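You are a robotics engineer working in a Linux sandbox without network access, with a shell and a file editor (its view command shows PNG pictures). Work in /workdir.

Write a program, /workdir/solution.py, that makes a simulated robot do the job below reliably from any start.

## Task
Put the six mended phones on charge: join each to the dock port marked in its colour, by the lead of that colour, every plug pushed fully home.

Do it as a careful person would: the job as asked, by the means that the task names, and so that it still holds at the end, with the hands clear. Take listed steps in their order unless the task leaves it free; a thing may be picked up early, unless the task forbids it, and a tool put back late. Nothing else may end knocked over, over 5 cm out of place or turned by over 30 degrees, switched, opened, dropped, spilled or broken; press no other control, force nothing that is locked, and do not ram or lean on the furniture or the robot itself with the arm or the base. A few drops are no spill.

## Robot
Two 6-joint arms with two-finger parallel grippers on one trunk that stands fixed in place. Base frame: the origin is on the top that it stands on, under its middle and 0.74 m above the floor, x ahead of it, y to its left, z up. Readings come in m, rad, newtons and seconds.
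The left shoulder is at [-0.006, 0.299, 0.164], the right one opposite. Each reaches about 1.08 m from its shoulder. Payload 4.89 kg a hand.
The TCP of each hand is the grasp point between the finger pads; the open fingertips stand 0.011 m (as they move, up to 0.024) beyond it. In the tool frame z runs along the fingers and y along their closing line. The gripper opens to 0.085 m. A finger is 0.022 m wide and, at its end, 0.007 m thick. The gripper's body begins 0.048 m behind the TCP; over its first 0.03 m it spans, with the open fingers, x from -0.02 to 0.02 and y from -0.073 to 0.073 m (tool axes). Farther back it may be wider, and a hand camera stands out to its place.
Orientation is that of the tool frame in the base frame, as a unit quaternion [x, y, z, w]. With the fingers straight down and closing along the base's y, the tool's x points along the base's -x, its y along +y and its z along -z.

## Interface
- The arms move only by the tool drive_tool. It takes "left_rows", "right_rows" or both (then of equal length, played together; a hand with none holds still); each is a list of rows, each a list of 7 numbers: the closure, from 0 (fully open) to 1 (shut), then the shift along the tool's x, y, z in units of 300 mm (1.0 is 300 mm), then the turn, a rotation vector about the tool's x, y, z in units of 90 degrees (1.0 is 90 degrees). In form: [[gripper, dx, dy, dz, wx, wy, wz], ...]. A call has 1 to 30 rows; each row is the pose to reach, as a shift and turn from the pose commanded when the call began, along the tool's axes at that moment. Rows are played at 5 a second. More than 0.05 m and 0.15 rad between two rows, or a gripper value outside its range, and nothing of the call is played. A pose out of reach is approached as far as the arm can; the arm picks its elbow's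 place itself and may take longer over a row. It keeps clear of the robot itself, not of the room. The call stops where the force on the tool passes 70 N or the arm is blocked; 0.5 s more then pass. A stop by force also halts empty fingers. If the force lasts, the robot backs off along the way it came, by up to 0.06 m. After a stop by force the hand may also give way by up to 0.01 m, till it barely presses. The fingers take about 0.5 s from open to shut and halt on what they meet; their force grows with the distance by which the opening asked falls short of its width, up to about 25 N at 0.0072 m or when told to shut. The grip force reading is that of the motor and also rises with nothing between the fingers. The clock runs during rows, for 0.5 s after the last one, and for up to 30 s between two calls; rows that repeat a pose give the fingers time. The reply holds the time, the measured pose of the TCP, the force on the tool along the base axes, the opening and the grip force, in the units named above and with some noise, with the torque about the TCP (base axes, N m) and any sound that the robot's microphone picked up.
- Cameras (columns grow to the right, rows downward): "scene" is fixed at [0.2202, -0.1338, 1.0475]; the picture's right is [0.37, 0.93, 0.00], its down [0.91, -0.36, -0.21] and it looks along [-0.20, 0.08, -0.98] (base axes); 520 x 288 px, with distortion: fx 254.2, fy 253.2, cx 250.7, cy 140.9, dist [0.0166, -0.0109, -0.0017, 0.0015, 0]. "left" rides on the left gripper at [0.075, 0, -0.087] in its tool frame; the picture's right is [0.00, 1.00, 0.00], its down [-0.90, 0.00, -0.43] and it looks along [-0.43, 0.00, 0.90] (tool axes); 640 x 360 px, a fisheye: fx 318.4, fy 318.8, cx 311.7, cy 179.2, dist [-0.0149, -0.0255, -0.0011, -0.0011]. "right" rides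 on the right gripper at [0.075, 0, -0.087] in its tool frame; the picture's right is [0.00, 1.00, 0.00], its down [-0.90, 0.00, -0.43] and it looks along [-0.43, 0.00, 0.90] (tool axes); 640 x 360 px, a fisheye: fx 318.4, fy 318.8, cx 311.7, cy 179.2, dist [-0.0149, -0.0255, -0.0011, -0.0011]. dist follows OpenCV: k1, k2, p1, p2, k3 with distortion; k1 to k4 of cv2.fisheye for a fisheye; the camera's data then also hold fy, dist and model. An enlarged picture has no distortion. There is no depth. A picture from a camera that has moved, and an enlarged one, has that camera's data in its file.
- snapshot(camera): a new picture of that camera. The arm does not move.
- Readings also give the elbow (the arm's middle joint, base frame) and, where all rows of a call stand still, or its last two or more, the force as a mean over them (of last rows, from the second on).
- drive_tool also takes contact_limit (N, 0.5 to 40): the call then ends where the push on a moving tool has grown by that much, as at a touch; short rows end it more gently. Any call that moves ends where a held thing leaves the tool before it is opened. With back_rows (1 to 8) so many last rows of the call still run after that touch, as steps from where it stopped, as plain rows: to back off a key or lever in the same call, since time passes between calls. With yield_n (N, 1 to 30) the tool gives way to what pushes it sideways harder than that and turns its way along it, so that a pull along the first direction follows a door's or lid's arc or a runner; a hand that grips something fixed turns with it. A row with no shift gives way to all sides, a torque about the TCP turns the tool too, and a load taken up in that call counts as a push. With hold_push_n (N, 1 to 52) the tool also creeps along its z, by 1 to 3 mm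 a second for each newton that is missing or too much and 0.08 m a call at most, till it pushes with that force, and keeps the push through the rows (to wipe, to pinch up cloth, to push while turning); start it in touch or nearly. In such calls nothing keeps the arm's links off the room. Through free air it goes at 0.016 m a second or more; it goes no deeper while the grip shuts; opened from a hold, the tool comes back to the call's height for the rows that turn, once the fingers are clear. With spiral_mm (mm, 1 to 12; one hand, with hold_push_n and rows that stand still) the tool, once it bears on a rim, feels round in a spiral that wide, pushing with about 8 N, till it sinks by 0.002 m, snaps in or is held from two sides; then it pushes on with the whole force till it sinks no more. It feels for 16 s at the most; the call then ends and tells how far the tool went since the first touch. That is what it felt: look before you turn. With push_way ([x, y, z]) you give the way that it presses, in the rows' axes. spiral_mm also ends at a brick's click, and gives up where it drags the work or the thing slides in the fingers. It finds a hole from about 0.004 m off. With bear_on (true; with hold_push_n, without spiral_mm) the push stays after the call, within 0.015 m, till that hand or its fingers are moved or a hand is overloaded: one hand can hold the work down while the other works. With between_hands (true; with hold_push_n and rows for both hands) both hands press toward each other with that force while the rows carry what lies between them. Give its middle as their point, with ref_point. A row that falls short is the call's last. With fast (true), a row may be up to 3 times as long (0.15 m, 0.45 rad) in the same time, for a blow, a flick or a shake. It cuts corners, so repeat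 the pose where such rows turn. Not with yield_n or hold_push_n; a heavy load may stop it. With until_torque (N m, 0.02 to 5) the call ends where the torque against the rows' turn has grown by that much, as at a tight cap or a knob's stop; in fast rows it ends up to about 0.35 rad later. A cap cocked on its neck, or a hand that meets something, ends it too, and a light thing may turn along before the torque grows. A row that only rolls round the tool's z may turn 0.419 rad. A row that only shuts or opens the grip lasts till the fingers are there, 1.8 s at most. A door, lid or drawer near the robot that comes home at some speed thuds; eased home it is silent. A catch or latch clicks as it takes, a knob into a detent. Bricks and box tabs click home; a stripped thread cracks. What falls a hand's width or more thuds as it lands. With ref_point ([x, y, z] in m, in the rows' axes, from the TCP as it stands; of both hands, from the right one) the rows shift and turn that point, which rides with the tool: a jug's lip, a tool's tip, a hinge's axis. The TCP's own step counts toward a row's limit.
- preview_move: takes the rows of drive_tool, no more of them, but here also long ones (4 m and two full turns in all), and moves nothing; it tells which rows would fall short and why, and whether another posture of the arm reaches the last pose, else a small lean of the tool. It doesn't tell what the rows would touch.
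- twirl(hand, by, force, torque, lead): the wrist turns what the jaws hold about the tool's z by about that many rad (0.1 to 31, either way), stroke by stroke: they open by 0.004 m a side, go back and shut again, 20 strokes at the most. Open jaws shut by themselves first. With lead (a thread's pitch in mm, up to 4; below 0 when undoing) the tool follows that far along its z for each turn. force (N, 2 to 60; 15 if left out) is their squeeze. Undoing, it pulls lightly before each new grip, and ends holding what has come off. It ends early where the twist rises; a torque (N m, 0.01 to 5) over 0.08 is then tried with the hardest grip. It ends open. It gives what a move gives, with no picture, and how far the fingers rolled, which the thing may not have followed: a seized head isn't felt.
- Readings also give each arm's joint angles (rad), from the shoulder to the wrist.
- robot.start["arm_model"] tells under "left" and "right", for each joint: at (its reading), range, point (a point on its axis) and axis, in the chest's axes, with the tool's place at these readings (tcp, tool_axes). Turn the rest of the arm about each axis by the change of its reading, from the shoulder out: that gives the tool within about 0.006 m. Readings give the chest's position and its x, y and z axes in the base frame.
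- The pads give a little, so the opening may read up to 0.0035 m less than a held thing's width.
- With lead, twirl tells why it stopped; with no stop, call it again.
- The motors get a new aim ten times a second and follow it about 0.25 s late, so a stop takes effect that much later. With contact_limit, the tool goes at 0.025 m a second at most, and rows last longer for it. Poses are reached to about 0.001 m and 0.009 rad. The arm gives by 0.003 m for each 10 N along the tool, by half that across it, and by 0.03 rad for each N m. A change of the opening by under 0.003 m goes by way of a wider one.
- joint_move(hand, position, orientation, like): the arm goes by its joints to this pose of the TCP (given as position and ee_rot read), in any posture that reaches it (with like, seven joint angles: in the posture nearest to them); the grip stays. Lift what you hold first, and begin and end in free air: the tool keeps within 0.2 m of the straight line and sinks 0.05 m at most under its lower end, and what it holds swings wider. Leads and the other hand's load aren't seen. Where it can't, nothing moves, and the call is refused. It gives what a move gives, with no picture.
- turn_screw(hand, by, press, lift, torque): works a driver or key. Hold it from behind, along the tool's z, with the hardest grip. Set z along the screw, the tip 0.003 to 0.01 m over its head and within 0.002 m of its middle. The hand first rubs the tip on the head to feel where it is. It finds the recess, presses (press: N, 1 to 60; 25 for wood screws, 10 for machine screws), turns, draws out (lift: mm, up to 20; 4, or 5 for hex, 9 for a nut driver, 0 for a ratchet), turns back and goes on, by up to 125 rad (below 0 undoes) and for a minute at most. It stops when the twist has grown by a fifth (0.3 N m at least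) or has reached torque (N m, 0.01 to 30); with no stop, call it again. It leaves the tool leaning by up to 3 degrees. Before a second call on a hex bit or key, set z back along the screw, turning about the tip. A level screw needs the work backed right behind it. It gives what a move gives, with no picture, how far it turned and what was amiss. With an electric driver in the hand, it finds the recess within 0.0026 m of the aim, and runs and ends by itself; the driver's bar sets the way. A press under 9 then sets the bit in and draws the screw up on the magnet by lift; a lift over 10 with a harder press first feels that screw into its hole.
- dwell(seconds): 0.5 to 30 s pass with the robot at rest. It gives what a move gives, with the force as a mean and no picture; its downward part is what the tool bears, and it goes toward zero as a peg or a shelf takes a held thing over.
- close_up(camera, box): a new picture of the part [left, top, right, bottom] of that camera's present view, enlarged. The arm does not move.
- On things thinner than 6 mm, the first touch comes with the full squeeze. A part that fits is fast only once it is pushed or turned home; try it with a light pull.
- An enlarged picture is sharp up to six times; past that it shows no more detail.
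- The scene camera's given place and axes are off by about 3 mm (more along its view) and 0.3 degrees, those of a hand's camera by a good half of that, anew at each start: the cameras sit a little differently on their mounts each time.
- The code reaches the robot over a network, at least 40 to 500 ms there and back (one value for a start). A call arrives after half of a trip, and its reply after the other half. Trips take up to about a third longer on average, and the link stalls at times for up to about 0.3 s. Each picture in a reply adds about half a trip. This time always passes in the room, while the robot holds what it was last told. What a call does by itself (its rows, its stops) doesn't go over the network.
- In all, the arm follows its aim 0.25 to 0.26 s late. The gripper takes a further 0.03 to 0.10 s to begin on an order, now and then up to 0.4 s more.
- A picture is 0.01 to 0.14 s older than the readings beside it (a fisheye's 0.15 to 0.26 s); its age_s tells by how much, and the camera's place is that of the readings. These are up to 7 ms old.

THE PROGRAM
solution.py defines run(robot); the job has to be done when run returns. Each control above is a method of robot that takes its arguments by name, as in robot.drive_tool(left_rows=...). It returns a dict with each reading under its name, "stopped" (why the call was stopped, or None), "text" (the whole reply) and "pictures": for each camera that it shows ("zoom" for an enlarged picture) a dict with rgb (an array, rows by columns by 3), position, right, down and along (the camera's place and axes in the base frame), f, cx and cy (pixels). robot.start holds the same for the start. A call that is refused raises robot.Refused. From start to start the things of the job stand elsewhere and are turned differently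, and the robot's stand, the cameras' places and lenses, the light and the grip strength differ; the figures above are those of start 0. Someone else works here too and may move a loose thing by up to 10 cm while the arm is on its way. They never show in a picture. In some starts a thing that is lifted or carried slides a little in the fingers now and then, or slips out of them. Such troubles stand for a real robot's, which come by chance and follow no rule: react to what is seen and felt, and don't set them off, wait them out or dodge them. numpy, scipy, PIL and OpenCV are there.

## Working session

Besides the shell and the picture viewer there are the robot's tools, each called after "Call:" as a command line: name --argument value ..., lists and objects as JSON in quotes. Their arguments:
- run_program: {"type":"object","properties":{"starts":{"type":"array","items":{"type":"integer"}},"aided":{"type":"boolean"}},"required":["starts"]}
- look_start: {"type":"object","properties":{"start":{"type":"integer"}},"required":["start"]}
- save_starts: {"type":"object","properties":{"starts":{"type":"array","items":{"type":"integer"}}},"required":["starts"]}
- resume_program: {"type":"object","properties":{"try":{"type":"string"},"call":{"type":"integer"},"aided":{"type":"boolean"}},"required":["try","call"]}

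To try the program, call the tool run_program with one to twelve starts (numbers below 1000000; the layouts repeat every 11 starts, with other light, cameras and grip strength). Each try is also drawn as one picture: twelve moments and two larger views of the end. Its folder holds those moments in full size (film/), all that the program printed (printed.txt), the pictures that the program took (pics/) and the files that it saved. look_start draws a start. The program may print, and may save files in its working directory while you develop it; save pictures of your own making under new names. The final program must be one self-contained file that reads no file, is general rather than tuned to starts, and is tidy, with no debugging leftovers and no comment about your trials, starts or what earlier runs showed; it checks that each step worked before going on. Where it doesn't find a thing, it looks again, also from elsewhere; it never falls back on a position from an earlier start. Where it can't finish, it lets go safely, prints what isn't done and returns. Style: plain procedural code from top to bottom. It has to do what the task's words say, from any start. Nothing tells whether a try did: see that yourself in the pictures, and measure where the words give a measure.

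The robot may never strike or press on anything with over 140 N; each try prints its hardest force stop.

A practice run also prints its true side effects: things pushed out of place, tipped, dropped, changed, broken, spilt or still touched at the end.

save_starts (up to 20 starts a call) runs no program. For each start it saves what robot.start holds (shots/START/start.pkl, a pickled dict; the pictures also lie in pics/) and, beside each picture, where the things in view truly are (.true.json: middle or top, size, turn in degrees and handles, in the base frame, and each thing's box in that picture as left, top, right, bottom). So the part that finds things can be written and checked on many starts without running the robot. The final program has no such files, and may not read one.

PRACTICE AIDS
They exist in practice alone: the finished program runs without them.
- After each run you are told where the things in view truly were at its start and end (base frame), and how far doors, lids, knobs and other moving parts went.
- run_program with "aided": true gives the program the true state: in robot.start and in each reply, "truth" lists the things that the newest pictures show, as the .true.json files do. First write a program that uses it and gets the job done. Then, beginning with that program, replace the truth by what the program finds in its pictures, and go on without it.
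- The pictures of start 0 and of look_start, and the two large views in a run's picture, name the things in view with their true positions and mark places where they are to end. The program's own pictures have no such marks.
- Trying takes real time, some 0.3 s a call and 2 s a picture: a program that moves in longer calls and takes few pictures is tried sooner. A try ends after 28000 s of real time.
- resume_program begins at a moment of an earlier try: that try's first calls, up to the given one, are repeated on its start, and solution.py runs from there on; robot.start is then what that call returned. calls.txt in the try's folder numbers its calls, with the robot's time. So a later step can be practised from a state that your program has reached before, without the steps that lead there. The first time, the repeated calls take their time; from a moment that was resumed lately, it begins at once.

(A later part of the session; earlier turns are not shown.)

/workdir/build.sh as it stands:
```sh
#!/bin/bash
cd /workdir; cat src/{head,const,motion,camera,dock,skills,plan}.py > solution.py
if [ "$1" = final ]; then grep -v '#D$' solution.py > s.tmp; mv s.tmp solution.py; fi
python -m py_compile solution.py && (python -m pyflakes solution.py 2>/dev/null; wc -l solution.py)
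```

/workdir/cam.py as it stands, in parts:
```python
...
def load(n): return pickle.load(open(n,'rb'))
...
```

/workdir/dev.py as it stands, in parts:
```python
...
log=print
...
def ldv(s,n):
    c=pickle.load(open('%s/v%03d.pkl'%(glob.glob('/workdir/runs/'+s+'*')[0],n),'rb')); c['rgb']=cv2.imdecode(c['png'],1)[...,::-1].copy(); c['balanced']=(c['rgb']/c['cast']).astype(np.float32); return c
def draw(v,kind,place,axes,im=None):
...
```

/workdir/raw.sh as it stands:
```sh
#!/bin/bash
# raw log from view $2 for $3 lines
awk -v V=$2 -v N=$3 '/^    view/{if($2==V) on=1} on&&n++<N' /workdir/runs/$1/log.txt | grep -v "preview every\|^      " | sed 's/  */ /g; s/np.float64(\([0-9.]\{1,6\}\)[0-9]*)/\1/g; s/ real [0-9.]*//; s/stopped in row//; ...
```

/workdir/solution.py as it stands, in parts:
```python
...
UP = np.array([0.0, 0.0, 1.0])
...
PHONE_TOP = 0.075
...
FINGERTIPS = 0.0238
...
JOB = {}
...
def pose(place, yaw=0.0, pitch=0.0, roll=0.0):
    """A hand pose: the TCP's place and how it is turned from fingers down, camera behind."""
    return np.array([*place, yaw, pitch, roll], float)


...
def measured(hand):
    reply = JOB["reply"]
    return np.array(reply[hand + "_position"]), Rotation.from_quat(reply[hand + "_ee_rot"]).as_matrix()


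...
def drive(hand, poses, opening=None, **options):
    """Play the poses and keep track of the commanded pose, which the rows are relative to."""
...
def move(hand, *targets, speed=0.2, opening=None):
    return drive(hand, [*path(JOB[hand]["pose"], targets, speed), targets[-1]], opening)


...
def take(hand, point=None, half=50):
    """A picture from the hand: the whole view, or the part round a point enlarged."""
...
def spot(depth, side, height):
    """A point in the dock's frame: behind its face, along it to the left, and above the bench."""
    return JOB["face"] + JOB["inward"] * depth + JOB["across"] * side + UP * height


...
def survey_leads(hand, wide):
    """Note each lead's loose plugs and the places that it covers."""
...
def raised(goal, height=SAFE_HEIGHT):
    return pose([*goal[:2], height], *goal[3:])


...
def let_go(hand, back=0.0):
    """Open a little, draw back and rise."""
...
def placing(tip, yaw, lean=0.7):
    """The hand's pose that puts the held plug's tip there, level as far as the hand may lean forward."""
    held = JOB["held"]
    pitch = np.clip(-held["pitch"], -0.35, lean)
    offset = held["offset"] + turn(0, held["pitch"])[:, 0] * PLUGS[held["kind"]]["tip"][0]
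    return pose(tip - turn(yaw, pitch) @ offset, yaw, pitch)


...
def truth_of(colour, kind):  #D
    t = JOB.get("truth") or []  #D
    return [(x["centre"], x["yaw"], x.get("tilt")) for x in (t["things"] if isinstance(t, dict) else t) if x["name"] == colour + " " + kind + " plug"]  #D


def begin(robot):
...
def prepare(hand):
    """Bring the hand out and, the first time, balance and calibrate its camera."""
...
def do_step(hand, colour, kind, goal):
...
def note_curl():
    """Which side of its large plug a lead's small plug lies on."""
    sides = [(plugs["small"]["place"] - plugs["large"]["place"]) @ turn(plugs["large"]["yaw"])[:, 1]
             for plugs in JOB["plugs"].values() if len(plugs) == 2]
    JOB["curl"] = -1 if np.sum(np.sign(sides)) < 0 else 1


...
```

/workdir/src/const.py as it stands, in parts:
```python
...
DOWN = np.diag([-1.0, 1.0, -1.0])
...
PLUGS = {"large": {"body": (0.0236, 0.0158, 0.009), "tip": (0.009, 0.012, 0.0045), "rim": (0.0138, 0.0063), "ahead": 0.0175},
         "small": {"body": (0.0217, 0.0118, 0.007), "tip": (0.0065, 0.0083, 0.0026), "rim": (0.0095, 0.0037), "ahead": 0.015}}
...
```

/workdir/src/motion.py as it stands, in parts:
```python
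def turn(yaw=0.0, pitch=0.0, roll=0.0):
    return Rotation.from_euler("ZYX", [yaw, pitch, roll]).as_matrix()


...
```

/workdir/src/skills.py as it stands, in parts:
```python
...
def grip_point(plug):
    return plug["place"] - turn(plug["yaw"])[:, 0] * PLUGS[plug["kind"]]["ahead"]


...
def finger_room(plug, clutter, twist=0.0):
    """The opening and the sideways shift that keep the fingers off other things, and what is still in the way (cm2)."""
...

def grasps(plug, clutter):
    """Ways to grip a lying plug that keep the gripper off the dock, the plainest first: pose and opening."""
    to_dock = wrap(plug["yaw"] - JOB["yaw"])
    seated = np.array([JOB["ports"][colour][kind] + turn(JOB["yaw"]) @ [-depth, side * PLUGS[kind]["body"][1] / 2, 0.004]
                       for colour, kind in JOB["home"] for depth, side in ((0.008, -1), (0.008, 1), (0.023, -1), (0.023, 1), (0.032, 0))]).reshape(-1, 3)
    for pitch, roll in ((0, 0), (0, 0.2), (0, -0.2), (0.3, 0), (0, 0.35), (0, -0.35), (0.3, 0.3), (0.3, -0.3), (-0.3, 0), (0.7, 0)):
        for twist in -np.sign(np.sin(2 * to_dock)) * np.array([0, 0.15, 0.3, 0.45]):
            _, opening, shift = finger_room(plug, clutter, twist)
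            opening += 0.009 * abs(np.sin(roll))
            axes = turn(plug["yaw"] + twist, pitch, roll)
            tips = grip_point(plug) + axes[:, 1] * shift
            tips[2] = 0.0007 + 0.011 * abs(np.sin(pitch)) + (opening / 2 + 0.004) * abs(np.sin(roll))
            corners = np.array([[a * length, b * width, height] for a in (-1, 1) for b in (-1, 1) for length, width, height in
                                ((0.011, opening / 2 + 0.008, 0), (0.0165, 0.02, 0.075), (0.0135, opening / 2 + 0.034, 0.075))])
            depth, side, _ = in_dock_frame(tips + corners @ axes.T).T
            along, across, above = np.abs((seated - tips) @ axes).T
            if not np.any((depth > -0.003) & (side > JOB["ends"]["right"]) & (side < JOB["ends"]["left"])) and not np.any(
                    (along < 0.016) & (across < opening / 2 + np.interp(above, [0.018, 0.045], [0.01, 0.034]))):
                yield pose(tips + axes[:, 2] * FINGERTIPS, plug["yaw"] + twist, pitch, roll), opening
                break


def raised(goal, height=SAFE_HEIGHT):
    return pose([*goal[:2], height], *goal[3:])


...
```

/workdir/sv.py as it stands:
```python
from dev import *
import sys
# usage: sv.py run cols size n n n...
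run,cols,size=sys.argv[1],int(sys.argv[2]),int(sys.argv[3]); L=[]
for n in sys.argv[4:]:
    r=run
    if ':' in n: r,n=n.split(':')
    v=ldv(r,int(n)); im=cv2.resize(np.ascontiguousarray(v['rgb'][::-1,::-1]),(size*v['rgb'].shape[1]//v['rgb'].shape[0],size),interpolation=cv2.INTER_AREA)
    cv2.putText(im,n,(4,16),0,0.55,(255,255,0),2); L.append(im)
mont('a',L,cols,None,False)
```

```bash
cd /workdir && python fl.py 018 | grep -v "^  F.*short [-0-9.]*$" | cut -c1-520
```

```text
018_start0 Lpl> Rrl> Rgl Lwl Lbl Lpl Ryl Rrl Rws! Rys Rgs Lws Lps! Lbs Rrs Lps! Lps! Lps!
  v115 END lost []
018_start1 Lpl> Rgl> Lwl Lpl Rbl Ryl Rrl Rgl Rws! Rgs! Rys Lws! Lgs! Lps Lbs Rrs Rgs! Rws!
  F v81 | left white small port | v84 look(180,-113,-63° s0.94 c0.0) | short -0.3 | v85 grip [ 17.0859 0.3238 -22.7867] -3.0 0.74  | touch 2.1 | pushed False 2.6 | v86 grip [ 17.4213 0.4813 -22.148 ] -7.4 0.76 
  F v89 | left green small port | no reach
  F v106 | right green small port | no reach
  F v111 | right white small port | v114 look(185,-115,-15° s0.84 c0.0) | short 0.5 | v115 grip [ 21.8119 0.3937 -20.1724] -1.9 0.69  | touch 7.8 | pushed False 14.3 | v116 grip [ 22.4088 0.5425 -20.8667] -2.6 0.73  | touch 8.9 | pushed False 14.3 | v117 grip [ 22.4872 0.6125 -18.4732] -12.5 0.78 
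018_start10 Lpl> Rrl> Rgl! Lwl Lpl Rbl Ryl Rrl Lgl Lps Lws Lys! Lgs! Rgs! Rys Rrs Rbs Rgs! Lgs
  F v23 | right green large port | v26 look(123,-114,54° s0.65 c0.072) | short -0.2 | v27 grip [ 16.9883 -0.1925 -16.9643] -2.9 0.79  | touch 3.9 | pushed False 9.9 | v28 grip [ 16.2254 -0.14 -16.2647] -2.1 0.83  | touch 3.2 | pushed False 8.9 | v29 grip [ 15.6433 0.315 -16.2279] -0.4 0.84  | touch 3.3 | pushed False 8.2
  D v78 | left white small port | v81 look(183,-104,-56° s0.98 c0.0) | short 0.2 | v82 grip [ 14.1062 -0.3937 -22.9709] -3.7 0.58  | touch -0.3 | pushed False 0.2 | v83 grip [ 13.1079 -0.5512 -21.5428] -5.2 0.64  | touch -2.8 | pushed True 7.2
  F v95 | right green small port | v98 look(191,82,11° s0.84 c0.0) | no reach
  F v113 | right green small port | v116 look(191,82,11° s0.87 c0.0) | no reach
018_start2 Lpl> Lwl Rbl> Rbl Rrl> Ryl Rrl Lgl Lpl Lys Lws! Lps Lgs Rws! Rrs Rbs! Lbs! Lbs! Rbs!
  D v60 | left green large port | v63 look(176,-176,24° s0.85 c0.567) | short -0.3 | v63 ['heard: pop'] | v64 grip [ 18.0711 0.5075 -20.1513] -0.4 0.81  | touch 1.9 | pushed True 9.8
  F v78 | left white small port | v81 look(147,-159,-82° s0.9 c0.547) | short 3.4 | v82 grip [ 15.0174 1.085 -21.4582] -8.2 0.67 
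  F v93 | right white small port | v96 look(170,-127,-27° s0.98 c0.342) | short 0.0 | v97 grip [ 14.7149 -0.1838 -23.2498] 6.9 0.75  | touch 3.9 | pushed False 4.3 | v98 grip [ 15.6011 -0.49 -24.0378] 6.9 0.74  | touch 8.3 | pushed False 95.0 | v99 grip [ 17.3165 -0.1225 -23.7174] 4.4 0.67  | touch 6.2 | pushed False 7.4
  F v111 | right blue small port white | no reach
  F v121 | left blue small port white | no reach
  F v131 | left blue small port white | no reach
  F v141 | right blue small port white | no reach
018_start3 Lpl> Lwl Lpl Lrl> Lgl Lbl Ryl Lrl Lws! Lys Lps! Lgs Rws! Rbs Rrs Rws Lps
  D v31 | left green large port | v34 look(124,-182,-4° s0.86 c0.800) | short 2.8 | v35 grip [ 17.1219 0.1925 -24.0581] 2.6 0.82  | touch 0.7 | pushed True 11.1
  F v80 | left purple small port | v83 look(186,-188,5° s0.87 c0.0) | short -0.4 | stopped in row 3 (left hand): the held thing left the tool; the commanded pose is now the 
  D v104 | right white small port | v107 look(173,-117,-66° s0.92 c0.0) | short 3.6 | v108 grip [ 15.6159 -0.21 -23.1024] 1.0 0.67  | touch -2.3 | pushed True 7.5
018_start4 Lpl> Rrl> Rgl Lwl Lbl Lpl Ryl Rrl Rws! Rgs Rys! Lys! Lps! Lws! Lbs Rrs Rys!
  F v107 | right yellow small port | no reach
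018_start5 Lpl> Rrl> Rgl Lwl Lbl Lpl Ryl Rrl Rgs! Rws! Rys Lps! Lws! Lgs Lbs Rrs Rws! Lws!
018_start6 Lpl> Rrl> Lgl Lwl Lbl Lpl Ryl Rrl Rws Rys! Rgs Lps! Lys! Lbs Rrs Rys! Lys! Lps!
  F v99 | right yellow small port | no reach
  F v104 | left yellow small port | no reach
018_start7 Lpl> Rrl> Rgl Lwl! Lwl! Lws Lpl Rwl Rbl Ryl Rrl Rys! Rws Rgs! Lps Lgs! Lys!
  F v30 | left white large port | no reach
  F v35 | left white large port | no reach
  D v85 | right white small port | v88 look(177,-110,-66° s0.96 c0.0) | short 0.4 | v89 grip [ 17.1032 0.245 -22.5666] -3.2 0.68  | touch 3.9 | pushed False 4.5 | v90 grip [ 16.1797 0.4112 -23.0104] 0.4 0.71  | touch 1.6 | pushed False 11.1 | v91 grip [ 13.9701 0.4112 -24.5909] 5.8 0.73  | touch -4.1 | pushed True 8.6
018_start8 Lpl> Rrl> Rgl Lwl Lbl! Lpl Ryl Rrl Rys Rws Rgs! Lps Lgs! Rrs Rgs! Lgs! Lgs
  D v30 | left white large port | v33 look(171,-314,-40° s0.92 c0.0) | short 0.0 | v34 grip [ 17.4983 0.3063 -21.7226] -6.0 0.77  | touch 0.0 | pushed False 7.5 | v35 grip [ 17.1445 -0.4812 -21.95 ] -5.4 0.79  | touch 1.5 | pushed True 10.0
  F v38 | left blue large port | v41 look(108,134,-5° s0.85 c0.0) | short 0.2 | v42 grip [ 16.0041 -0.6475 -22.0211] -1.7 0.71  | touch 1.7 | pushed False 5.6 | v43 grip [ 17.6262 -0.2712 -24.8979] 4.3 0.69  | touch 8.3 | pushed False 11.0 | v44 grip [ 19.3167 -0.1837 -25.034 ] 2.8 0.63  | touch 11.8 | pushed False 12.9
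  D v72 | right white small port | v75 look(183,-105,-59° s0.93 c0.0) | short -0.5 | v76 grip [ 15.9331 -0.665 -21.8399] -2.7 0.68  | touch 0.2 | pushed False 0.8 | v77 grip [ 14.9045 -0.7438 -20.7354] -2.9 0.7  | touch -2.1 | pushed True 8.2
  v113 END lost []
018_start9 Lpl> Lwl Rrl> Lgl Lbl Lpl Ryl Rrl Rws! Rys! Rgs Lys! Lps! Lws! Lbs Rrs!
  D v13 | left white large port | v16 look(86,-275,-28° s0.92 c0.0) | short 0.3 | v17 grip [ 17.7351 0.77 -24.9564] 2.4 0.77  | touch 1.2 | pushed False 10.6 | v18 grip [ 17.9724 0.5513 -25.5022] -0.4 0.77  | touch 1.7 | pushed True 11.9
  F v66 | right white small port | no reach
  F v98 | left white small port | no reach
```

```bash
cd /workdir && ./raw.sh 018_start8 42 32 260; python sv.py 018_start8 4 310 41 42 43 44 018_start10:26 018_start10:27 018_start10:28 018_start10:29 018_start1:84 018_start1:85 018_start1:115 018_start1:116
```

```text
 view 42
 grip [ 16.5595 0. -20.2 ] -> [ 16.0041 -0.6475 -22.0211] -1.7 0.71 [([0.167, -0.16, 0.026], -93.0, 128)]
 l [ 0.1902 -0.1594 0.0522] [-0. 1. 0.] err [-0.1 -0. -0.6] F [-0.4, -0.3, 0.3] w 0.0161 t 467.2 
 l [ 0.2062 -0.1594 0.0522] [-0. 1. 0.] err [-9.3 -0.4 0.2] F [-1.6, -0.4, 0.4] w 0.0161 t 469.8  8 (left hand): TOUCH
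 touch 1.7 [ 1.6821 -0.4192 0.173 ]
 l [ 0.1969 -0.1594 0.0521] [-0. 1. 0.] err [ 3.9 -7.3 -3.3] F [-8.4, -1.1, -1.4] w 0.0159 t 487.5 ['the left tool went since the first touch: [0.0037, -0.0069, -0.0036]']
 pushed False 5.6 [ 5.5821 -7.3192 -3.427 ]
 l [ 0.1892 -0.1667 0.0488] [-0. 2. -1.] err [4. 0.9 2. ] F [-0.1, 0.0, 1.0] w 0.0159 t 489.7 
 l [ 0.1592 -0.1594 0.0537] [-0. 1. 0.] err [ 1.4 -0.9 -0.9] F [0.3, -1.0, -0.3] w 0.0159 t 492.4 
 view 43
 grip [ 16.0041 -0.6475 -22.0211] -> [ 17.6262 -0.2712 -24.8979] 4.3 0.69 [([0.168, -0.16, 0.027], -90.0, 145)]
 l [ 0.1863 -0.1598 0.055 ] [-0. -4. 0.] err [ 1.4 0.2 -0.4] F [-0.1, 1.2, -0.8] w 0.0159 t 495.7 
 l [ 0.2023 -0.1598 0.055 ] [-0. -4. 0.] err [-2.7 -0.6 0.4] F [-1.6, -0.4, 1.3] w 0.0159 t 499.2  13 (left hand): TOUCH
 touch 8.3 [ 8.2642 -0.643 0.4125]
 l [ 0.1996 -0.1597 0.055 ] [-0. -4. 0.] err [ 2.7 -0.9 -0.8] F [-15.0, 0.2, -1.9] w 0.0159 t 501.4 
 l [ 0.2023 -0.1606 0.0542] [-0. -4. 0.] err [ 0. -9.3 0.3] F [-7.5, -0.2, 3.0] w 0.0159 t 516.8 ['the left tool went since the first touch: [0.0, -0.0094, 0.0]']
 pushed False 11.0 [ 10.9642 -10.143 -0.4875]
 l [ 0.1853 -0.1699 0.0545] [ 0. -4. -4.] err [ 2.2 -1.7 -1.1] F [0.2, -0.2, 0.7] w 0.0159 t 519.3 
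 l [ 0.1554 -0.1598 0.052 ] [-0. -4. 0.] err [ 0.7 0.5 -1. ] F [1.0, 0.3, 0.2] w 0.0159 t 522.1 
 view 44
 grip [ 17.6262 -0.2712 -24.8979] -> [ 19.3167 -0.1837 -25.034 ] 2.8 0.63 [([0.166, -0.159, 0.025], -90.0, 163)]
 l [ 0.1853 -0.1598 0.0525] [-0. -3. 0.] err [ 0.6 -0.3 -1. ] F [-0.9, 0.0, 0.6] w 0.0159 t 525.4 
 l [ 0.2013 -0.1598 0.0525] [-0. -3. 0.] err [0.8 1. 0.5] F [0.2, -0.1, 1.0] w 0.0159 t 528.9 
 touch 11.8 [11.8356 1.0445 0.4567]
 l [ 0.2013 -0.1598 0.0525] [-0. -3. 0.] err [ 2.3 0.9 -0.3] F [-16.7, 1.0, 0.3] w 0.0159 t 531.1 
 l [ 0.2036 -0.1589 0.0522] [ 0. -2. -0.] err [-0.4 -1.1 0.8] F [-1.2, 0.2, 0.9] w 0.0159 t 536.5  3 (left hand): it sank and bears again, or is held from two sides [-0.0003, -0.0012, 0.0005]']
 pushed False 12.9 [12.9356 -0.1555 0.4567]
 l [ 0.1843 -0.16 0.053 ] [ 0. -2. -2.] err [-0.3 0.5 -0.5] F [0.7, 0.6, 1.2] w 0.0159 t 539.1 
FAILED ('left', 'blue', 'large', 'port')
 l [ 0.151 -0.1598 0.053 ] [-0. -3. 0.] err [ 0.2 -1.9 0.2] F [1.4, -0.3, 0.0] w 0.0159 t 541.3 
 l [ 0.151 -0.1598 0.0426] [-0. -3. 0.] err [0.7 0.2 6.7] F [0.3, -0.4, 4.7] w 0.0159 t 543.3  5 (left hand): TOUCH
 l [ 0.1511 -0.1602 0.0493] [-0. -3. 0.] err [ 0.5 1.6 -1. ] F [0.0, -1.3, 0.0] w 0.0259 t 544.9 
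```

View /workdir/v/a.png

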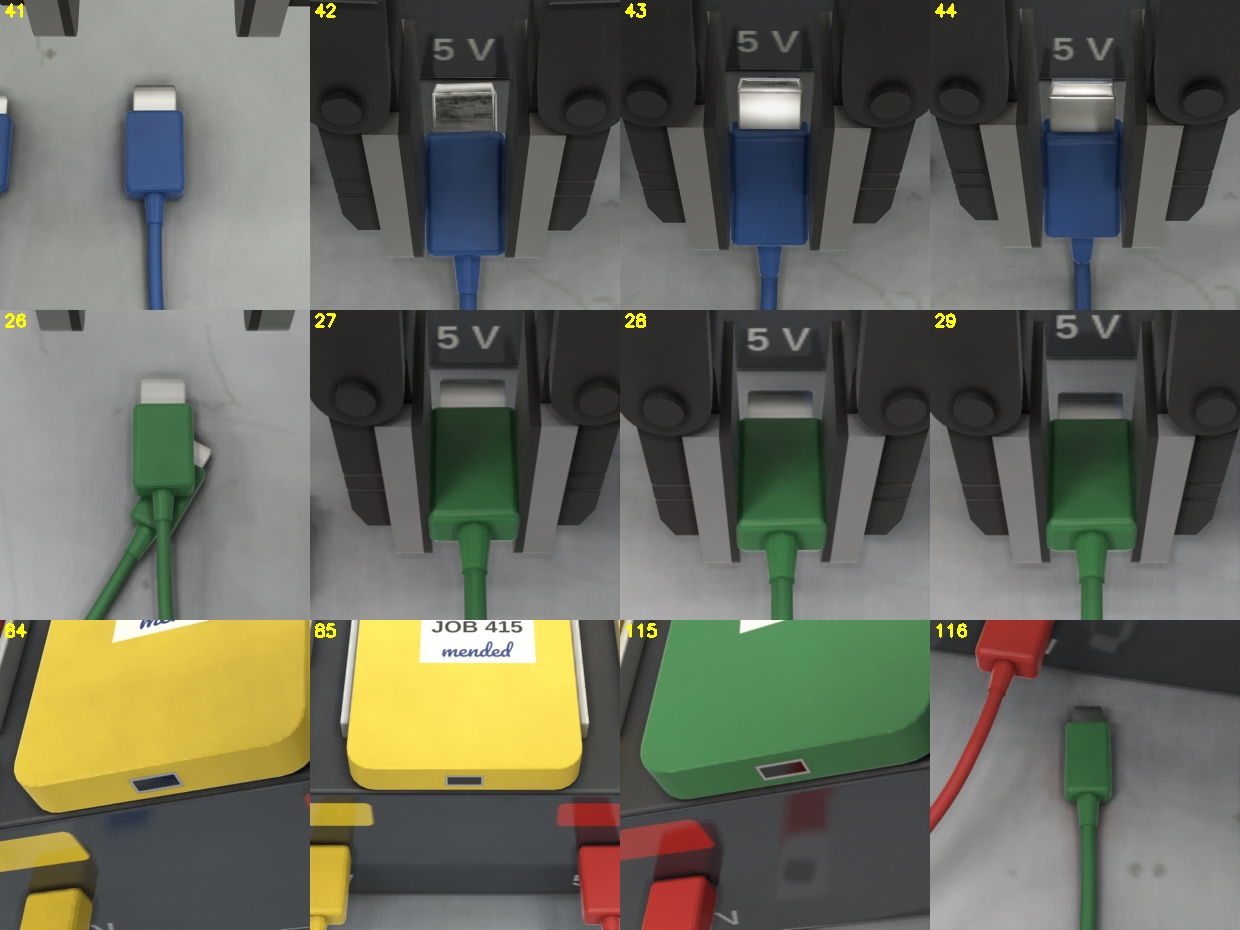

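```bash
cd /workdir && sed -i "s#glob.glob('/workdir/runs/'+s+'\*')\[0\]#sorted(glob.glob('/workdir/runs/'+s+'*'))[0]#" dev.py && cat > st2.py <<'E'
import sys,glob,re
import numpy as np
R=[]
for d in sorted(glob.glob('/workdir/runs/'+sys.argv[1]+'*')):
    L=open(d+'/log.txt').read().split('\n'); v=0
    for i,l in enumerate(L):
        if l.startswith('    view'): v=int(l.split()[1])
        if l.startswith('STEP'): st=re.findall(r"'(\w+)'",l)
        m=re.match(r'  grip .*-> \[\s*(\S+)\s+(\S+)\s+(\S+)\s*\] (\S+) (\S+) \[\((\[.*\]), (\S+), (\S+)\)',l)
        if m:
            hp=float(re.search(r'\] \[\s*(\S+)\s+(\S+)\s+(\S+?)\s*\] err',L[i-2])[2])
            tp=90-float(m[8])-hp
            R.append((d[-2:],v,st[1][:3],st[2][0],float(m[4]),tp,float(m[5]),float(m[3])))
for k in 'ls':
    e=np.array([(r[4],r[5]) for r in R if r[3]==k]); print(k,len(e),'true pitch pct',np.percentile(e[:,1],[5,25,50,75,95]),'err pct',np.percentile(e[:,0]-e[:,1],[5,25,50,75,95]))
for r in R:
    if abs(r[4]-r[5])>5 or abs(r[5])>8: print(*r)
E
python st2.py 018; ./raw.sh 018_start8 41 12 200
```

```text
l 62 true pitch pct [-4.    0.    0.    0.    4.95] err pct [-2.875 -0.3    1.     2.1    4.095]
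s 52 true pitch pct [-3.45  0.    0.    5.   17.45] err pct [-17.465  -0.75    1.4     2.475   5.75 ]
t1 86 whi s -7.4 0.0 0.76 -22.148
t1 115 whi s -1.9 22.0 0.69 -20.1724
t1 116 whi s -2.6 22.0 0.73 -20.8667
t1 117 whi s -12.5 18.0 0.78 -18.4732
10 123 gre s 19.7 17.0 0.85 -29.7994
t2 82 whi s -8.2 -9.0 0.67 -21.4582
t2 97 whi s 6.9 -3.0 0.75 -23.2498
t2 98 whi s 6.9 -3.0 0.74 -24.0378
t2 99 whi s 4.4 -3.0 0.67 -23.7174
t7 89 whi s -3.2 9.0 0.68 -22.5666
t7 90 whi s 0.4 8.0 0.71 -23.0104
t8 34 whi l -6.0 0.0 0.77 -21.7226
t8 35 whi l -5.4 2.0 0.79 -21.95
t8 42 blu l -1.7 -38.0 0.71 -22.0211
t8 43 blu l 4.3 -56.0 0.69 -24.8979
t8 44 blu l 2.8 -69.0 0.63 -25.034
t8 113 gre s 18.7 17.0 0.84 -28.3919
 view 41
 look blue large [107.9 133.6 4.5] -4.6 0.0 0.85 (0.0, 0.0258, 0.0) [([0.108, 0.134, 0.005], -95.0, 90)]
 l [0.1022 0.1341 0.118 ] [-5. 0. 0.] err [ 0.9 -0.7 -0.4] F [-0.3, -0.1, 1.1] w 0.0259 t 434.9 
 l [0.1022 0.1341 0.0375] [-5. 0. 0.] err [-0.4 1.4 -0.8] F [0.1, 0.0, -0.2] w 0.0259 t 439.7 
 l [0.1022 0.1341 0.0245] [-5. 0. 0.] err [ 0.9 -0.9 0.2] F [0.2, 1.0, 0.7] w 0.0259 t 442.9 
 short 0.2
 l [0.1022 0.1341 0.0245] [-5. 0. 0.] err [ 0.9 -0.9 0.2] F [-0.1, -0.2, -0.7] w 0.0161 t 444.4 
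 l [0.1022 0.1341 0.0445] [-5. 0. 0.] err [0.2 1.5 0.7] F [-0.7, 0.1, 0.0] w 0.0161 t 446.7 
 l [ 0.2485 -0.029 0.328 ] [-0. 0. 0.] err [ 1.7 1.7 -0.1] F [-0.2, -0.1, -0.3] w 0.0161 t 452.4 
```

```bash
cd /workdir && cat > st3.py <<'E'
from dev import *
import sys,re
R=[]
for d in sorted(glob.glob('/workdir/runs/'+sys.argv[1]+'*')):
    L=open(d+'/log.txt').read().split('\n'); v=0; first=True
    for i,l in enumerate(L):
        if l.startswith('    view'): v=int(l.split()[1])
        if l.startswith('STEP'): st=re.findall(r"'(\w+)'",l); first=True
        m=re.match(r'  grip \[\s*(\S+)\s+(\S+)\s+(\S+)\s*\] -> \[\s*(\S+)\s+(\S+)\s+(\S+)\s*\] (\S+) (\S+) \[\((\[.*\]), (\S+), (\S+)\)',l)
        if m and first:
            first=False
            c=pickle.load(open(d+'/v%03d.pkl'%v,'rb')); ax=c['tool']@DOWN; k=st[2]
            tp=np.radians(90-float(m[11])); f=turn(np.radians(float(m[10])+90),tp)[:,0]
            front=np.array(eval(m[9]))-f*(PLUGS[k]['tip'][0]-PLUGS[k]['body'][0]-0.008)/2
            t=ax.T@(front-c['tcp'])*1000; nom=np.array([float(m[j]) for j in (1,2,3)]); est=np.array([float(m[j]) for j in (4,5,6)])
            R.append((d[-2:],v,st[1][:3],k[0],t-nom,t-est,m[11]))
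for k in 'ls':
    for j in (4,5):
        e=np.array([r[j] for r in R if r[3]==k]); print(k,'nom' if j==4 else 'est',np.median(e,0).round(1),(np.median(np.abs(e-np.median(e,0)),0)*1.48).round(1))
for r in R:
    if np.abs(r[4]).max()>2.2 or np.abs(r[5]).max()>2.2: print(*r[:4],r[4].round(1),r[5].round(1),r[6])
print(sorted(int(r[6]) for r in R))
E
python st3.py 018
```

```text
l nom [-0.4 -0.1  0.3] [1.1 0.4 0.6]
l est [-0.3 -0.   0.8] [1.1 0.5 0.6]
s nom [-0.2  0.   0.3] [1.1 0.4 0.5]
s est [-0.4 -0.1  0.5] [1.5 0.5 0.8]
t0 83 whi s [ 1.7 -0.3  0.2] [ 2.4  0.1 -0.5] 90
t1 81 yel s [ 2.4 -0.2  1.3] [ 1.  -0.7 -0. ] 90
t1 85 whi s [-0.3 -0.4 -0. ] [-2.6 -0.8 -1.1] 90
t1 115 whi s [-2.9 -0.   0.3] [-9.5 -0.4 -1.1] 68
10 27 gre l [-4.9 -0.2  6.9] [-4.8  0.   4.1] 90
10 109 red s [-1.6 -0.1  0.1] [-2.3 -0.   1.1] 86
t2 82 whi s [-0.7 -0.1  3.3] [-0.2 -1.2  0.4] 99
t2 97 whi s [-0.5  0.9  4. ] [-1.5  1.1  6.3] 93
t3 80 yel s [ 3.1 -0.3 -0.3] [ 1.2 -0.5 -0.6] 91
t3 108 whi s [2.4 0.4 0.6] [ 2.1  0.6 -0.9] 90
t4 34 whi l [ 0.  -0.   0.8] [-0.9 -0.8  2.7] 92
t5 81 yel s [-2.4  0.4  0.3] [-1.4  0.7  0.7] 90
t7 89 whi s [-1.9  0.2  0.5] [-4.1 -0.1 -1.6] 81
t8 42 blu l [-1.  -0.7  1.4] [-0.4 -0.1  3.2] 128
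t8 65 red l [-1.9  0.   0.4] [-2.3  0.1  0.8] 85
t8 72 yel s [ 4.  -0.2 -0.1] [ 0.2 -0.3 -2.2] 95
[68, 81, 82, 83, 84, 85, 85, 85, 85, 85, 85, 85, 86, 86, 86, 86, 86, 86, 86, 86, 86, 86, 86, 87, 87, 87, 87, 89, 89, 90, 90, 90, 90, 90, 90, 90, 90, 90, 90, 90, 90, 90, 90, 90, 90, 90, 90, 90, 90, 90, 90, 90, 90, 90, 90, 90, 90, 90, 90, 90, 90, 90, 90, 90, 90, 90, 90, 90, 90, 90, 90, 90, 90, 90, 90, 90, 90, 90, 90, 90, 91, 91, 91, 91, 91, 91, 91, 92, 92, 92, 93, 93, 93, 94, 94, 94, 95, 99, 128]
```

```bash
cd /workdir && ./raw.sh 018_start9 17 18 230; ./raw.sh 018_start8 34 10 230; ./raw.sh 018_start7 89 26 230
```

```text
 view 17
 grip [ 17.3707 0. -23.8363] -> [ 17.7351 0.77 -24.9564] 2.4 0.77 [([0.163, -0.072, 0.032], -90.0, 90)]
 l [ 0.1866 -0.0725 0.0545] [-0. -2. 0.] err [ 0. -0.2 -0.9] F [-0.3, 0.9, -0.7] w 0.0163 t 159.5 
 l [ 0.2026 -0.0725 0.0545] [-0. -2. 0.] err [-9.8 0.5 -0.2] F [-0.7, 0.5, 0.2] w 0.0163 t 162.0  8 (left hand): TOUCH
 touch 1.2 [ 1.2085 0.5252 -0.2201]
 l [ 0.1928 -0.0726 0.0543] [-0. -2. 0.] err [9.4 1.1 1.9] F [-1.2, 0.8, 0.1] w 0.0159 t 169.8  3 (left hand): it sank and bears again, or is held from two sides [0.0092, 0.0009, 0.0018]']
 pushed False 10.6 [10.6085 1.0252 1.6799]
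 l [ 0.1856 -0.0715 0.0562] [ 0. 6. -2.] err [ 0.6 0.5 -0.5] F [-0.5, 1.1, 0.0] w 0.0159 t 172.3 
 l [ 0.1553 -0.0725 0.056 ] [-0. -2. 0.] err [-0.5 0.6 1.4] F [0.0, -0.6, -0.2] w 0.0159 t 174.8 
 view 18
 grip [ 17.7351 0.77 -24.9564] -> [ 17.9724 0.5513 -25.5022] -0.4 0.77 [([0.161, -0.072, 0.034], -90.0, 92)]
 l [ 0.1876 -0.0723 0.0575] [-0. 0. 0.] err [-0.4 0.1 -0.3] F [-0.5, -0.3, -0.9] w 0.0159 t 178.1 
 l [ 0.2036 -0.0723 0.0575] [-0. 0. 0.] err [-9.3 -0.3 -0.7] F [-0.8, 0.4, -1.0] w 0.0159 t 180.6  8 (left hand): TOUCH
 touch 1.7 [ 1.7097 -0.2935 -0.676 ]
 l [ 0.1943 -0.0723 0.0574] [-0. 0. 0.] err [10.2 0.8 -1.1] F [-0.2, 1.1, 0.3] w 0.0159 t 186.3  3 (left hand): it sank and bears again, or is held from two sides [0.0099, 0.001, -0.0007]', 'heard: snap']
 pushed True 11.9 [11.9097 0.8065 -1.176 ]
 l [ 0.2045 -0.0715 0.0563] [-0. 5. -1.] err [ 0. 0. -0.1] F [0.0, -0.3, -0.5] w 0.0260 t 187.8 
 l [ 0.2005 -0.0715 0.128 ] [-0. 5. -1.] err [-0.3 -0.6 -1.5] F [-0.4, -0.8, 0.8] w 0.0260 t 190.4 
 view 34
 grip [ 18.3383 0. -23.3719] -> [ 17.4983 0.3063 -21.7226] -6.0 0.77 [([0.163, -0.073, 0.03], -90.0, 90)]
 l [ 0.1888 -0.0724 0.0515] [-0. 1. 0.] err [0.9 0.8 0.2] F [-0.5, -0.7, 0.4] w 0.0162 t 366.0 
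 l [ 0.2048 -0.0724 0.0515] [-0. 1. 0.] err [-11. 0.2 0. ] F [-1.5, 0.3, -0.6] w 0.0162 t 368.4  7 (left hand): TOUCH
 touch 0.0 [0.0148 0.2367 0.0435]
 l [ 0.1938 -0.0722 0.0515] [-0. 1. 0.] err [ 7.5 -0.3 5.6] F [-0.1, 0.2, 1.0] w 0.0161 t 381.4  3 (left hand): it sank and bears again, or is held from two sides [0.0072, 0.0001, 0.0056]']
 pushed False 7.5 [ 7.5148 -0.0633 5.6435]
 l [ 0.1878 -0.0725 0.0571] [0. 6. 0.] err [-1.3 0. -0.2] F [-0.4, 1.1, 0.2] w 0.0161 t 383.7 
 l [ 0.1577 -0.0724 0.053 ] [-0. 1. 0.] err [ 0.8 0.4 -0.1] F [0.0, -0.3, -0.3] w 0.0161 t 386.5 
 view 35
 view 89
 grip [ 14.9204 0. -24.6203] -> [ 17.1032 0.245 -22.5666] -3.2 0.68 [([0.133, -0.117, 0.073], -89.0, 81)]
 r [ 0.1922 -0.1171 0.0928] [0. 1. 0.] err [ 0.1 -0.4 -0.2] F [-0.5, 0.9, -0.4] w 0.0124 t 790.0 
 r [ 0.2057 -0.117 0.0928] [0. 1. 0.] err [-4.6 0.4 0.3] F [-0.2, -0.8, -0.3] w 0.0124 t 792.5  9 (right hand): TOUCH
 touch 3.9 [3.9396 0.4346 0.289 ]
 r [ 0.2011 -0.117 0.0928] [0. 1. 0.] err [ 1. -0.1 0.1] F [-17.7, 1.3, 2.9] w 0.0124 t 794.4 
 r [ 0.2021 -0.1171 0.0929] [ 0. 2. -0.] err [-0.5 3.1 1.5] F [-7.8, -0.3, -1.1] w 0.0124 t 811.4 ['the right tool went since the first touch: [-0.0004, 0.0029, 0.0016]']
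 pushed False 4.5 [4.4396 3.0346 1.589 ]
 r [ 0.1911 -0.1141 0.0944] [0. 2. 3.] err [3.2 1. 0.9] F [0.2, -0.4, 0.0] w 0.0124 t 813.3 
 r [ 0.129 -0.1175 0.0943] [0. 1. 0.] err [ 0.9 -0.8 0.7] F [0.4, 0.5, 0.5] w 0.0124 t 815.9 
 view 90
 grip [ 17.1032 0.245 -22.5666] -> [ 16.1797 0.4112 -23.0104] 0.4 0.71 [([0.131, -0.118, 0.072], -89.0, 81)]
 r [ 0.1925 -0.1172 0.0945] [ 0. -0. 0.] err [ 1. 0.2 -0.7] F [-0.2, 0.0, -0.6] w 0.0124 t 819.5 
 r [ 0.206 -0.1171 0.0945] [ 0. -0. 0.] err [-7. 0.7 0.6] F [1.5, -0.4, 0.2] w 0.0124 t 821.6  7 (right hand): TOUCH
 touch 1.6 [1.5461 0.7989 0.5691]
 r [ 0.199 -0.1171 0.0944] [ 0. -0. 0.] err [9.5 1.5 3. ] F [-1.4, 0.1, -1.7] w 0.0124 t 827.7  3 (right hand): it sank and bears again, or is held from two sides [0.0072, 0.0008, 0.0022]']
 pushed False 11.1 [11.0461 1.5989 2.8691]
 r [ 0.1914 -0.1157 0.0974] [-0. 8. 0.] err [0.2 0.1 0.8] F [0.4, -0.1, 0.0] w 0.0118 t 830.0 
 r [ 0.1293 -0.1176 0.0915] [ 0. -0. 0.] err [ 0.4 -1. -0.7] F [-1.2, -0.2, 0.3] w 0.0118 t 832.6 
 view 91
 grip [ 16.1797 0.4112 -23.0104] -> [ 13.9701 0.4112 -24.5909] 5.8 0.73 [([0.131, -0.119, 0.068], -90.0, 82)]
 r [ 0.1924 -0.1172 0.0917] [ 0. -6. 0.] err [-0.3 0.3 1.5] F [-3.3, 0.0, 5.6] w 0.0118 t 836.5 
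 r [ 0.2059 -0.1171 0.0917] [ 0. -6. 0.] err [-12.6 0.3 1.3] F [-1.4, 0.2, 3.2] w 0.0118 t 837.6  2 (right hand): TOUCH
 touch -4.1 [-4.1215 0.3991 1.3046]
 r [ 0.1933 -0.1172 0.0917] [ 0. -6. 0.] err [12.7 1. 2.1] F [-1.3, 0.2, -0.1] w 0.0118 t 841.3  3 (right hand): it sank and bears again, or is held from two sides [0.0095, 0.0006, 0.0009]', 'heard: snap']
 pushed True 8.6 [8.5785 0.9991 2.1046]
```

```bash
cd /workdir && cat > exp2.py <<'E'

def insert(hand):
    held, arm = JOB["held"], JOB[hand]
    port, length = JOB["ports"][held["colour"]][held["kind"]], PLUGS[held["kind"]]["tip"][0]
    def aim(depth, dy=0, dz=0):
        return placing(port + JOB["inward"] * depth + UP * dz + JOB["across"] * dy, JOB["yaw"], 0.02)
    def sunk():
        return np.round((measured(hand)[0] - aim(0)[:3]) * 1000, 1)
    stand = aim(-0.012 - 0.8 * port[2])
    height = max(stand[2], arm["pose"][2], 0.07)
    move(hand, raised(arm["pose"], height), raised(stand, height), stand, speed=0.06)
    trials = [(0, 0), (1, 0), (-1, 0), (0, 1), (0, -1), (1.8, 0), (-1.8, 0), (0, 1.8), (0, -1.8), (0, 3), (2.5, -2), (0, 0)]
    for n, (dy, dz) in enumerate(trials):
        move(hand, aim(-0.012, dy / 1000, dz / 1000), speed=0.03)
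        take(hand, port, 60); tr = truth_of(held["colour"], held["kind"]); at = sunk()
        move(hand, aim(-0.004, dy / 1000, dz / 1000), speed=0.03)
        out = ["X", held["kind"], dy, dz, tr, at, sunk()]
        way = (arm["axes"].T @ JOB["inward"]).tolist()
        for force in (6, 10, 15, 22):
            JOB["sounds"] = []
            drive(hand, [arm["pose"]] * 7, hold_push_n=force, push_way=way)
            out += ["|", force, sunk(), JOB["reply"][hand + "_force"], JOB["sounds"]]
            if JOB["sounds"] or force == 15 and sunk()[0] < 4.5: break
        if not JOB["sounds"] and sunk()[0] < 4.5:
            extra = {"ref_point": (arm["axes"].T @ (port - arm["place"])).tolist()} if n % 2 else {}
            drive(hand, [arm["pose"]] * 3, hold_push_n=8, push_way=way, spiral_mm=4, **extra)
            out += ["| spiral", bool(extra), sunk(), np.degrees(arm["pose"][3:]).round(), JOB["sounds"]]
            drive(hand, [arm["pose"]] * 7, hold_push_n=20, push_way=(arm["axes"].T @ JOB["inward"]).tolist())
            out += [sunk(), JOB["sounds"]]
        log(*out)
        if n < len(trials) - 1:
            move(hand, arm["pose"] - pose(JOB["inward"] * (sunk()[0] / 1000 + 0.006)), speed=0.02)
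    let_go(hand, 0.004)
    return True


def run(robot):
    begin(robot)
    prepare("left")
    survey_leads("left", False)
    note_curl()
    do_step("left", "white", "large", "port")
    survey_leads("left", False)
    do_step("left", "white", "small", "port")
E
./build.sh && cat exp2.py >> solution.py
```

```text
1090 solution.py
```

Call:
run_program --starts '[9]' --aided true

```text
start 9: the program ran to its end; ended at 143 s after 79 calls; force stops 0; side effects: none; picture: runs/019_start9/film.png
truly, at the start (base frame, m): red charging lead middle [0.024, 0.067, 0.002]; red small plug middle [0.112, 0.073, 0.004], turned -101.0 degrees; red large plug middle [0.103, 0.028, 0.005], turned -101.0 degrees; yellow charging lead middle [0.016, 0.239, 0.003]; yellow small plug middle [0.103, 0.267, 0.004], turned -86.0 degrees; yellow large plug middle [0.098, 0.211, 0.005], turned -92.0 degrees; green charging lead middle [0.084, -0.161, 0.002]; green small plug middle [0.17, -0.145, 0.004], turned -95.0 degrees; green large plug middle [0.166, -0.191, 0.005], turned -96.0 degrees; blue charging lead middle [0.105, 0.208, 0.002]; blue small plug middle [0.192, 0.201, 0.004], turned -110.0 degrees; blue large plug middle [0.177, 0.157, 0.005], turned -109.0 degrees; white charging lead middle [0.022, -0.216, 0.002]; white small plug middle [0.107, -0.235, 0.004], turned -118.0 degrees; white large plug middle [0.086, -0.276, 0.005], turned -118.0 degrees; purple charging lead middle [0.116, -0.088, 0.002]
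truly, at the end (base frame, m): red charging lead middle [0.024, 0.067, 0.002]; red small plug middle [0.112, 0.073, 0.004], turned -101.0 degrees; red large plug middle [0.103, 0.028, 0.005], turned -101.0 degrees; yellow charging lead middle [0.016, 0.239, 0.003]; yellow small plug middle [0.103, 0.267, 0.004], turned -86.0 degrees; yellow large plug middle [0.098, 0.211, 0.005], turned -92.0 degrees; green charging lead middle [0.084, -0.161, 0.002]; green small plug middle [0.17, -0.145, 0.004], turned -95.0 degrees; green large plug middle [0.166, -0.191, 0.005], turned -96.0 degrees; blue charging lead middle [0.105, 0.208, 0.002]; blue small plug middle [0.192, 0.201, 0.004], turned -110.0 degrees; blue large plug middle [0.177, 0.157, 0.005], turned -109.0 degrees; white charging lead middle [0.081, -0.072, 0.006]; white small plug middle [0.154, -0.044, 0.006], turned -94.0 degrees; white large plug middle [0.173, -0.084, 0.008], turned -84.0 degrees; purple charging lead middle [0.117, -0.086, 0.002]
```

```bash
cd /workdir && ./raw.sh 019_start9 9 40 200 | tail -32
```

```text
 view 9
 lead red [('large', [102.0, 29.0], -11, 0, 0.8, 0.0), ('small', [112.0, 74.0], -11, 0, 0.8, 0.0)] [0.021 0.098]
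 lead yellow [('large', [97.0, 212.0], -2, 0, 0.73, 0.0), ('small', [104.0, 268.0], 4, 0, 0.76, 0.0)] [0.205 0.273]
 lead green [('large', [165.0, -190.0], -6, 0, 0.82, 0.0), ('small', [170.0, -145.0], -5, 0, 0.81, 0.0)] [-0.197 -0.131]
 lead blue [('large', [176.0, 158.0], -20, 0, 0.8, 0.0), ('small', [192.0, 201.0], -20, 0, 0.81, 0.0)] [0.15 0.244]
 lead purple [('large', [198.0, -61.0], 32, 0, 0.77, 0.0), ('small', [176.0, -22.0], 32, 0, 0.81, 0.0)] [-0.13 -0.015]
 lead white [('large', [85.0, -275.0], -27, 0, 0.85, 0.0), ('small', [107.0, -234.0], -28, 0, 0.9, 0.0)] [-0.286 -0.174]
 l [ 0.1909 -0.0322 0.117 ] [ 0. -15. -24.] err [-0.5 0.3 0.6] F [-0.7, -0.1, -0.2] w 0.0504 t 52.1 
 view 10
 rim 0.92
 l [ 0.1909 -0.1138 0.117 ] [ 0. -15. 24.] err [ 1. 0.8 -0.9] F [0.1, 0.5, -0.4] w 0.0504 t 56.6 
 view 11
 rim 0.89
 port white large [219.305 -71.7215 29.583 8.2032] 0.62 white [0.01 0.04 0. 0. 0. 0.15]
 preview left hand would fall short: row 15, 16 (row 15: the arm would meet the robot's body; short by 0.013 m and 0.0 rad; no clear posture reaches the last pose from here; it does with the tool turn
 preview left hand would fall short: row 11, 12, 13, 14 (row 11: the arm would meet the other arm; short by 0.015 m and 0.035 rad; no clear posture reaches the last pose from here; it does with the to
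 l [ 0.0816 -0.2678 0.118 ] [-27. 0. -11.] err [-0.6 -0.1 -1.5] F [0.8, 0.1, -0.2] w 0.0273 t 63.3 
 view 12
 look white large [ 84.9 -275.2 4.5] -28.1 0.0 0.92 (0.0, 0.0258, 0.0) [([0.086, -0.276, 0.005], -118.0, 90)]
 preview left hand would fall short: row 7 (row 7: the arm would meet the robot's body; short by 0.011 m and 0.0 rad; no clear posture reaches the last pose from here; it does with the tool turned by 
 preview left hand would fall short: row 6, 7, 8, 9 (row 6: the arm would meet the other arm; short by 0.017 m and 0.052 rad; no clear posture reaches the last pose from here; it does with the tool tu
 l [ 0.0821 -0.2683 0.118 ] [-28. 0. -11.] err [-0.1 0.3 -0.1] F [-0.5, -0.2, 0.1] w 0.0273 t 67.5 
 l [ 0.0821 -0.2683 0.0406] [-28. 0. -11.] err [-0.1 0.2 -0.6] F [-0.4, -0.1, 0.4] w 0.0273 t 72.0 
 l [ 0.0821 -0.2683 0.0276] [-28. 0. -11.] err [-0.2 0.1 1. ] F [0.1, -0.4, -0.3] w 0.0273 t 75.1 
 short 1.0
 l [ 0.0821 -0.2683 0.0276] [-28. 0. -11.] err [0.4 0.1 4.1] F [-0.7, 2.0, 9.5] w 0.0001 t 76.6 
 l [ 0.0821 -0.2683 0.0276] [-28. 0. -11.] err [0.5 0.1 4.2] F [-0.1, -0.7, 0.2] w 0.0099 t 78.5 
```

```bash
cd /workdir && sed -i 's/    do_step("left", "white", "large", "port")/    do_step("left", "purple", "large", "aside")\n    do_step("left", "white", "large", "port")/' exp2.py && python - <<'E'
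import re
s=open('src/skills.py').read()
old=s[s.index('def grasps('):s.index('def raised(')]
new='''def fixtures():
    """Points on the dock's outline and on the plugs that are home, which the gripper has to miss."""
    low, high = JOB["ends"]["right"], JOB["ends"]["left"]
    rim = [(0, side) for side in np.arange(low, high, 0.005)] + [(depth, side) for depth in np.arange(0, 0.2, 0.005) for side in (low, high)]
    points = [spot(depth, side, height) for depth, side in rim for height in (0.005, 0.04, PHONE_TOP)]
    for colour, kind in JOB["home"]:
        length, width, height = PLUGS[kind]["body"]
        corners = [(-depth, side * width / 2, height / 2) for depth in (0.008, 0.016, length) for side in (-1, 1)] + [(-length - 0.008, 0, 0.002)]
        points += list(JOB["ports"][colour][kind] + corners @ turn(JOB["yaw"]).T)
    return np.array(points)


def clearance(points, tips, axes, opening):
    """How far these points stay from the fingers, their links and the gripper's body."""
    along, across, above = ((points - tips) @ axes).T
    links = np.interp(above, [0, 0.019, 0.047, 0.093], [*(opening / 2 + np.array([0.008, 0.013, 0.03])), 0.068])
    middle = np.interp(above, [0.035, 0.045, 0.08, 0.095], [0.0135, 0.02, 0.02, 0.04])
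    return np.minimum(np.maximum(np.abs(along) - 0.0135, np.abs(across) - links),
                      np.maximum(np.abs(along) - middle, np.abs(across) - opening / 2 - 0.012)).min()


def grasps(plug, clutter):
    """Ways to grip a lying plug that keep the gripper off the dock, the plainest first: pose and opening.
    Fingers that are set a little askew turn the plug into line as they shut."""
    points = fixtures()
    for pitch, roll in ((0, 0), (-0.15, 0), (-0.3, 0), (0.15, 0), (0.3, 0), (0, 0.1), (0, -0.1), (-0.5, 0), (0.6, 0)):
        ways = []
        for twist in (0, 0.15, -0.15, 0.3, -0.3, 0.45, -0.45):
            blocked, opening, shift = finger_room(plug, clutter, twist)
            axes = turn(plug["yaw"] + twist, pitch, roll)
            tips = grip_point(plug) + axes[:, 1] * shift
            tips[2] = 0.0003 + 0.011 * abs(np.sin(pitch)) + opening / 2 * abs(np.sin(roll))
            room = clearance(points, tips, axes, opening)
            if room > 0.002:
                cost = abs(twist) + 2 * blocked - 100 * min(room, 0.005)
                ways.append((cost, pose(tips + axes[:, 2] * FINGERTIPS, plug["yaw"] + twist, pitch, roll), opening))
        if ways:
            yield min(ways, key=lambda way: way[0])[1:]


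'''
open('src/skills.py','w').write(s.replace(old,new))
E
./build.sh && cat exp2.py >> solution.py
```

```text
1108 solution.py
```

Call:
run_program --starts '[3]' --aided true

```text
start 3: the program ran to its end; ended at 333 s after 180 calls; force stops 0; side effects: none; picture: runs/020_start3/film.png
truly, at the start (base frame, m): red charging lead middle [0.071, 0.064, 0.002]; red small plug middle [0.158, 0.055, 0.004], turned -108.0 degrees; red large plug middle [0.144, 0.014, 0.005], turned -111.0 degrees; yellow charging lead middle [0.081, 0.241, 0.002]; yellow small plug middle [0.147, 0.298, 0.004], turned -65.0 degrees; yellow large plug middle [0.167, 0.257, 0.005], turned -65.0 degrees; green charging lead middle [0.041, -0.153, 0.002]; green small plug middle [0.127, -0.136, 0.004], turned -94.0 degrees; green large plug middle [0.124, -0.182, 0.005], turned -94.0 degrees; blue charging lead middle [0.079, 0.148, 0.002]; blue small plug middle [0.159, 0.195, 0.004], turned -70.0 degrees; blue large plug middle [0.161, 0.147, 0.005], turned -69.0 degrees; white charging lead middle [0.108, -0.268, 0.002]; white small plug middle [0.183, -0.223, 0.004], turned -74.0 degrees; white large plug middle [0.196, -0.267, 0.005], turned -74.0 degrees; purple charging lead middle [0.024, -0.067, 0.002]
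truly, at the end (base frame, m): red charging lead middle [0.071, 0.064, 0.002]; red small plug middle [0.158, 0.055, 0.004], turned -108.0 degrees; red large plug middle [0.144, 0.014, 0.005], turned -111.0 degrees; yellow charging lead middle [0.081, 0.241, 0.002]; yellow small plug middle [0.147, 0.298, 0.004], turned -65.0 degrees; yellow large plug middle [0.167, 0.257, 0.005], turned -65.0 degrees; green charging lead middle [0.041, -0.153, 0.002]; green small plug middle [0.127, -0.136, 0.004], turned -94.0 degrees; green large plug middle [0.124, -0.182, 0.005], turned -94.0 degrees; blue charging lead middle [0.079, 0.148, 0.002]; blue small plug middle [0.159, 0.195, 0.004], turned -70.0 degrees; blue large plug middle [0.161, 0.147, 0.005], turned -69.0 degrees; white charging lead middle [0.129, -0.054, 0.008]; white small plug middle [0.185, -0.106, 0.004], turned -146.0 degrees; white large plug middle [0.209, -0.072, 0.03], turned -90.0 degrees; purple charging lead middle [0.256, 0.391, 0.003]
```

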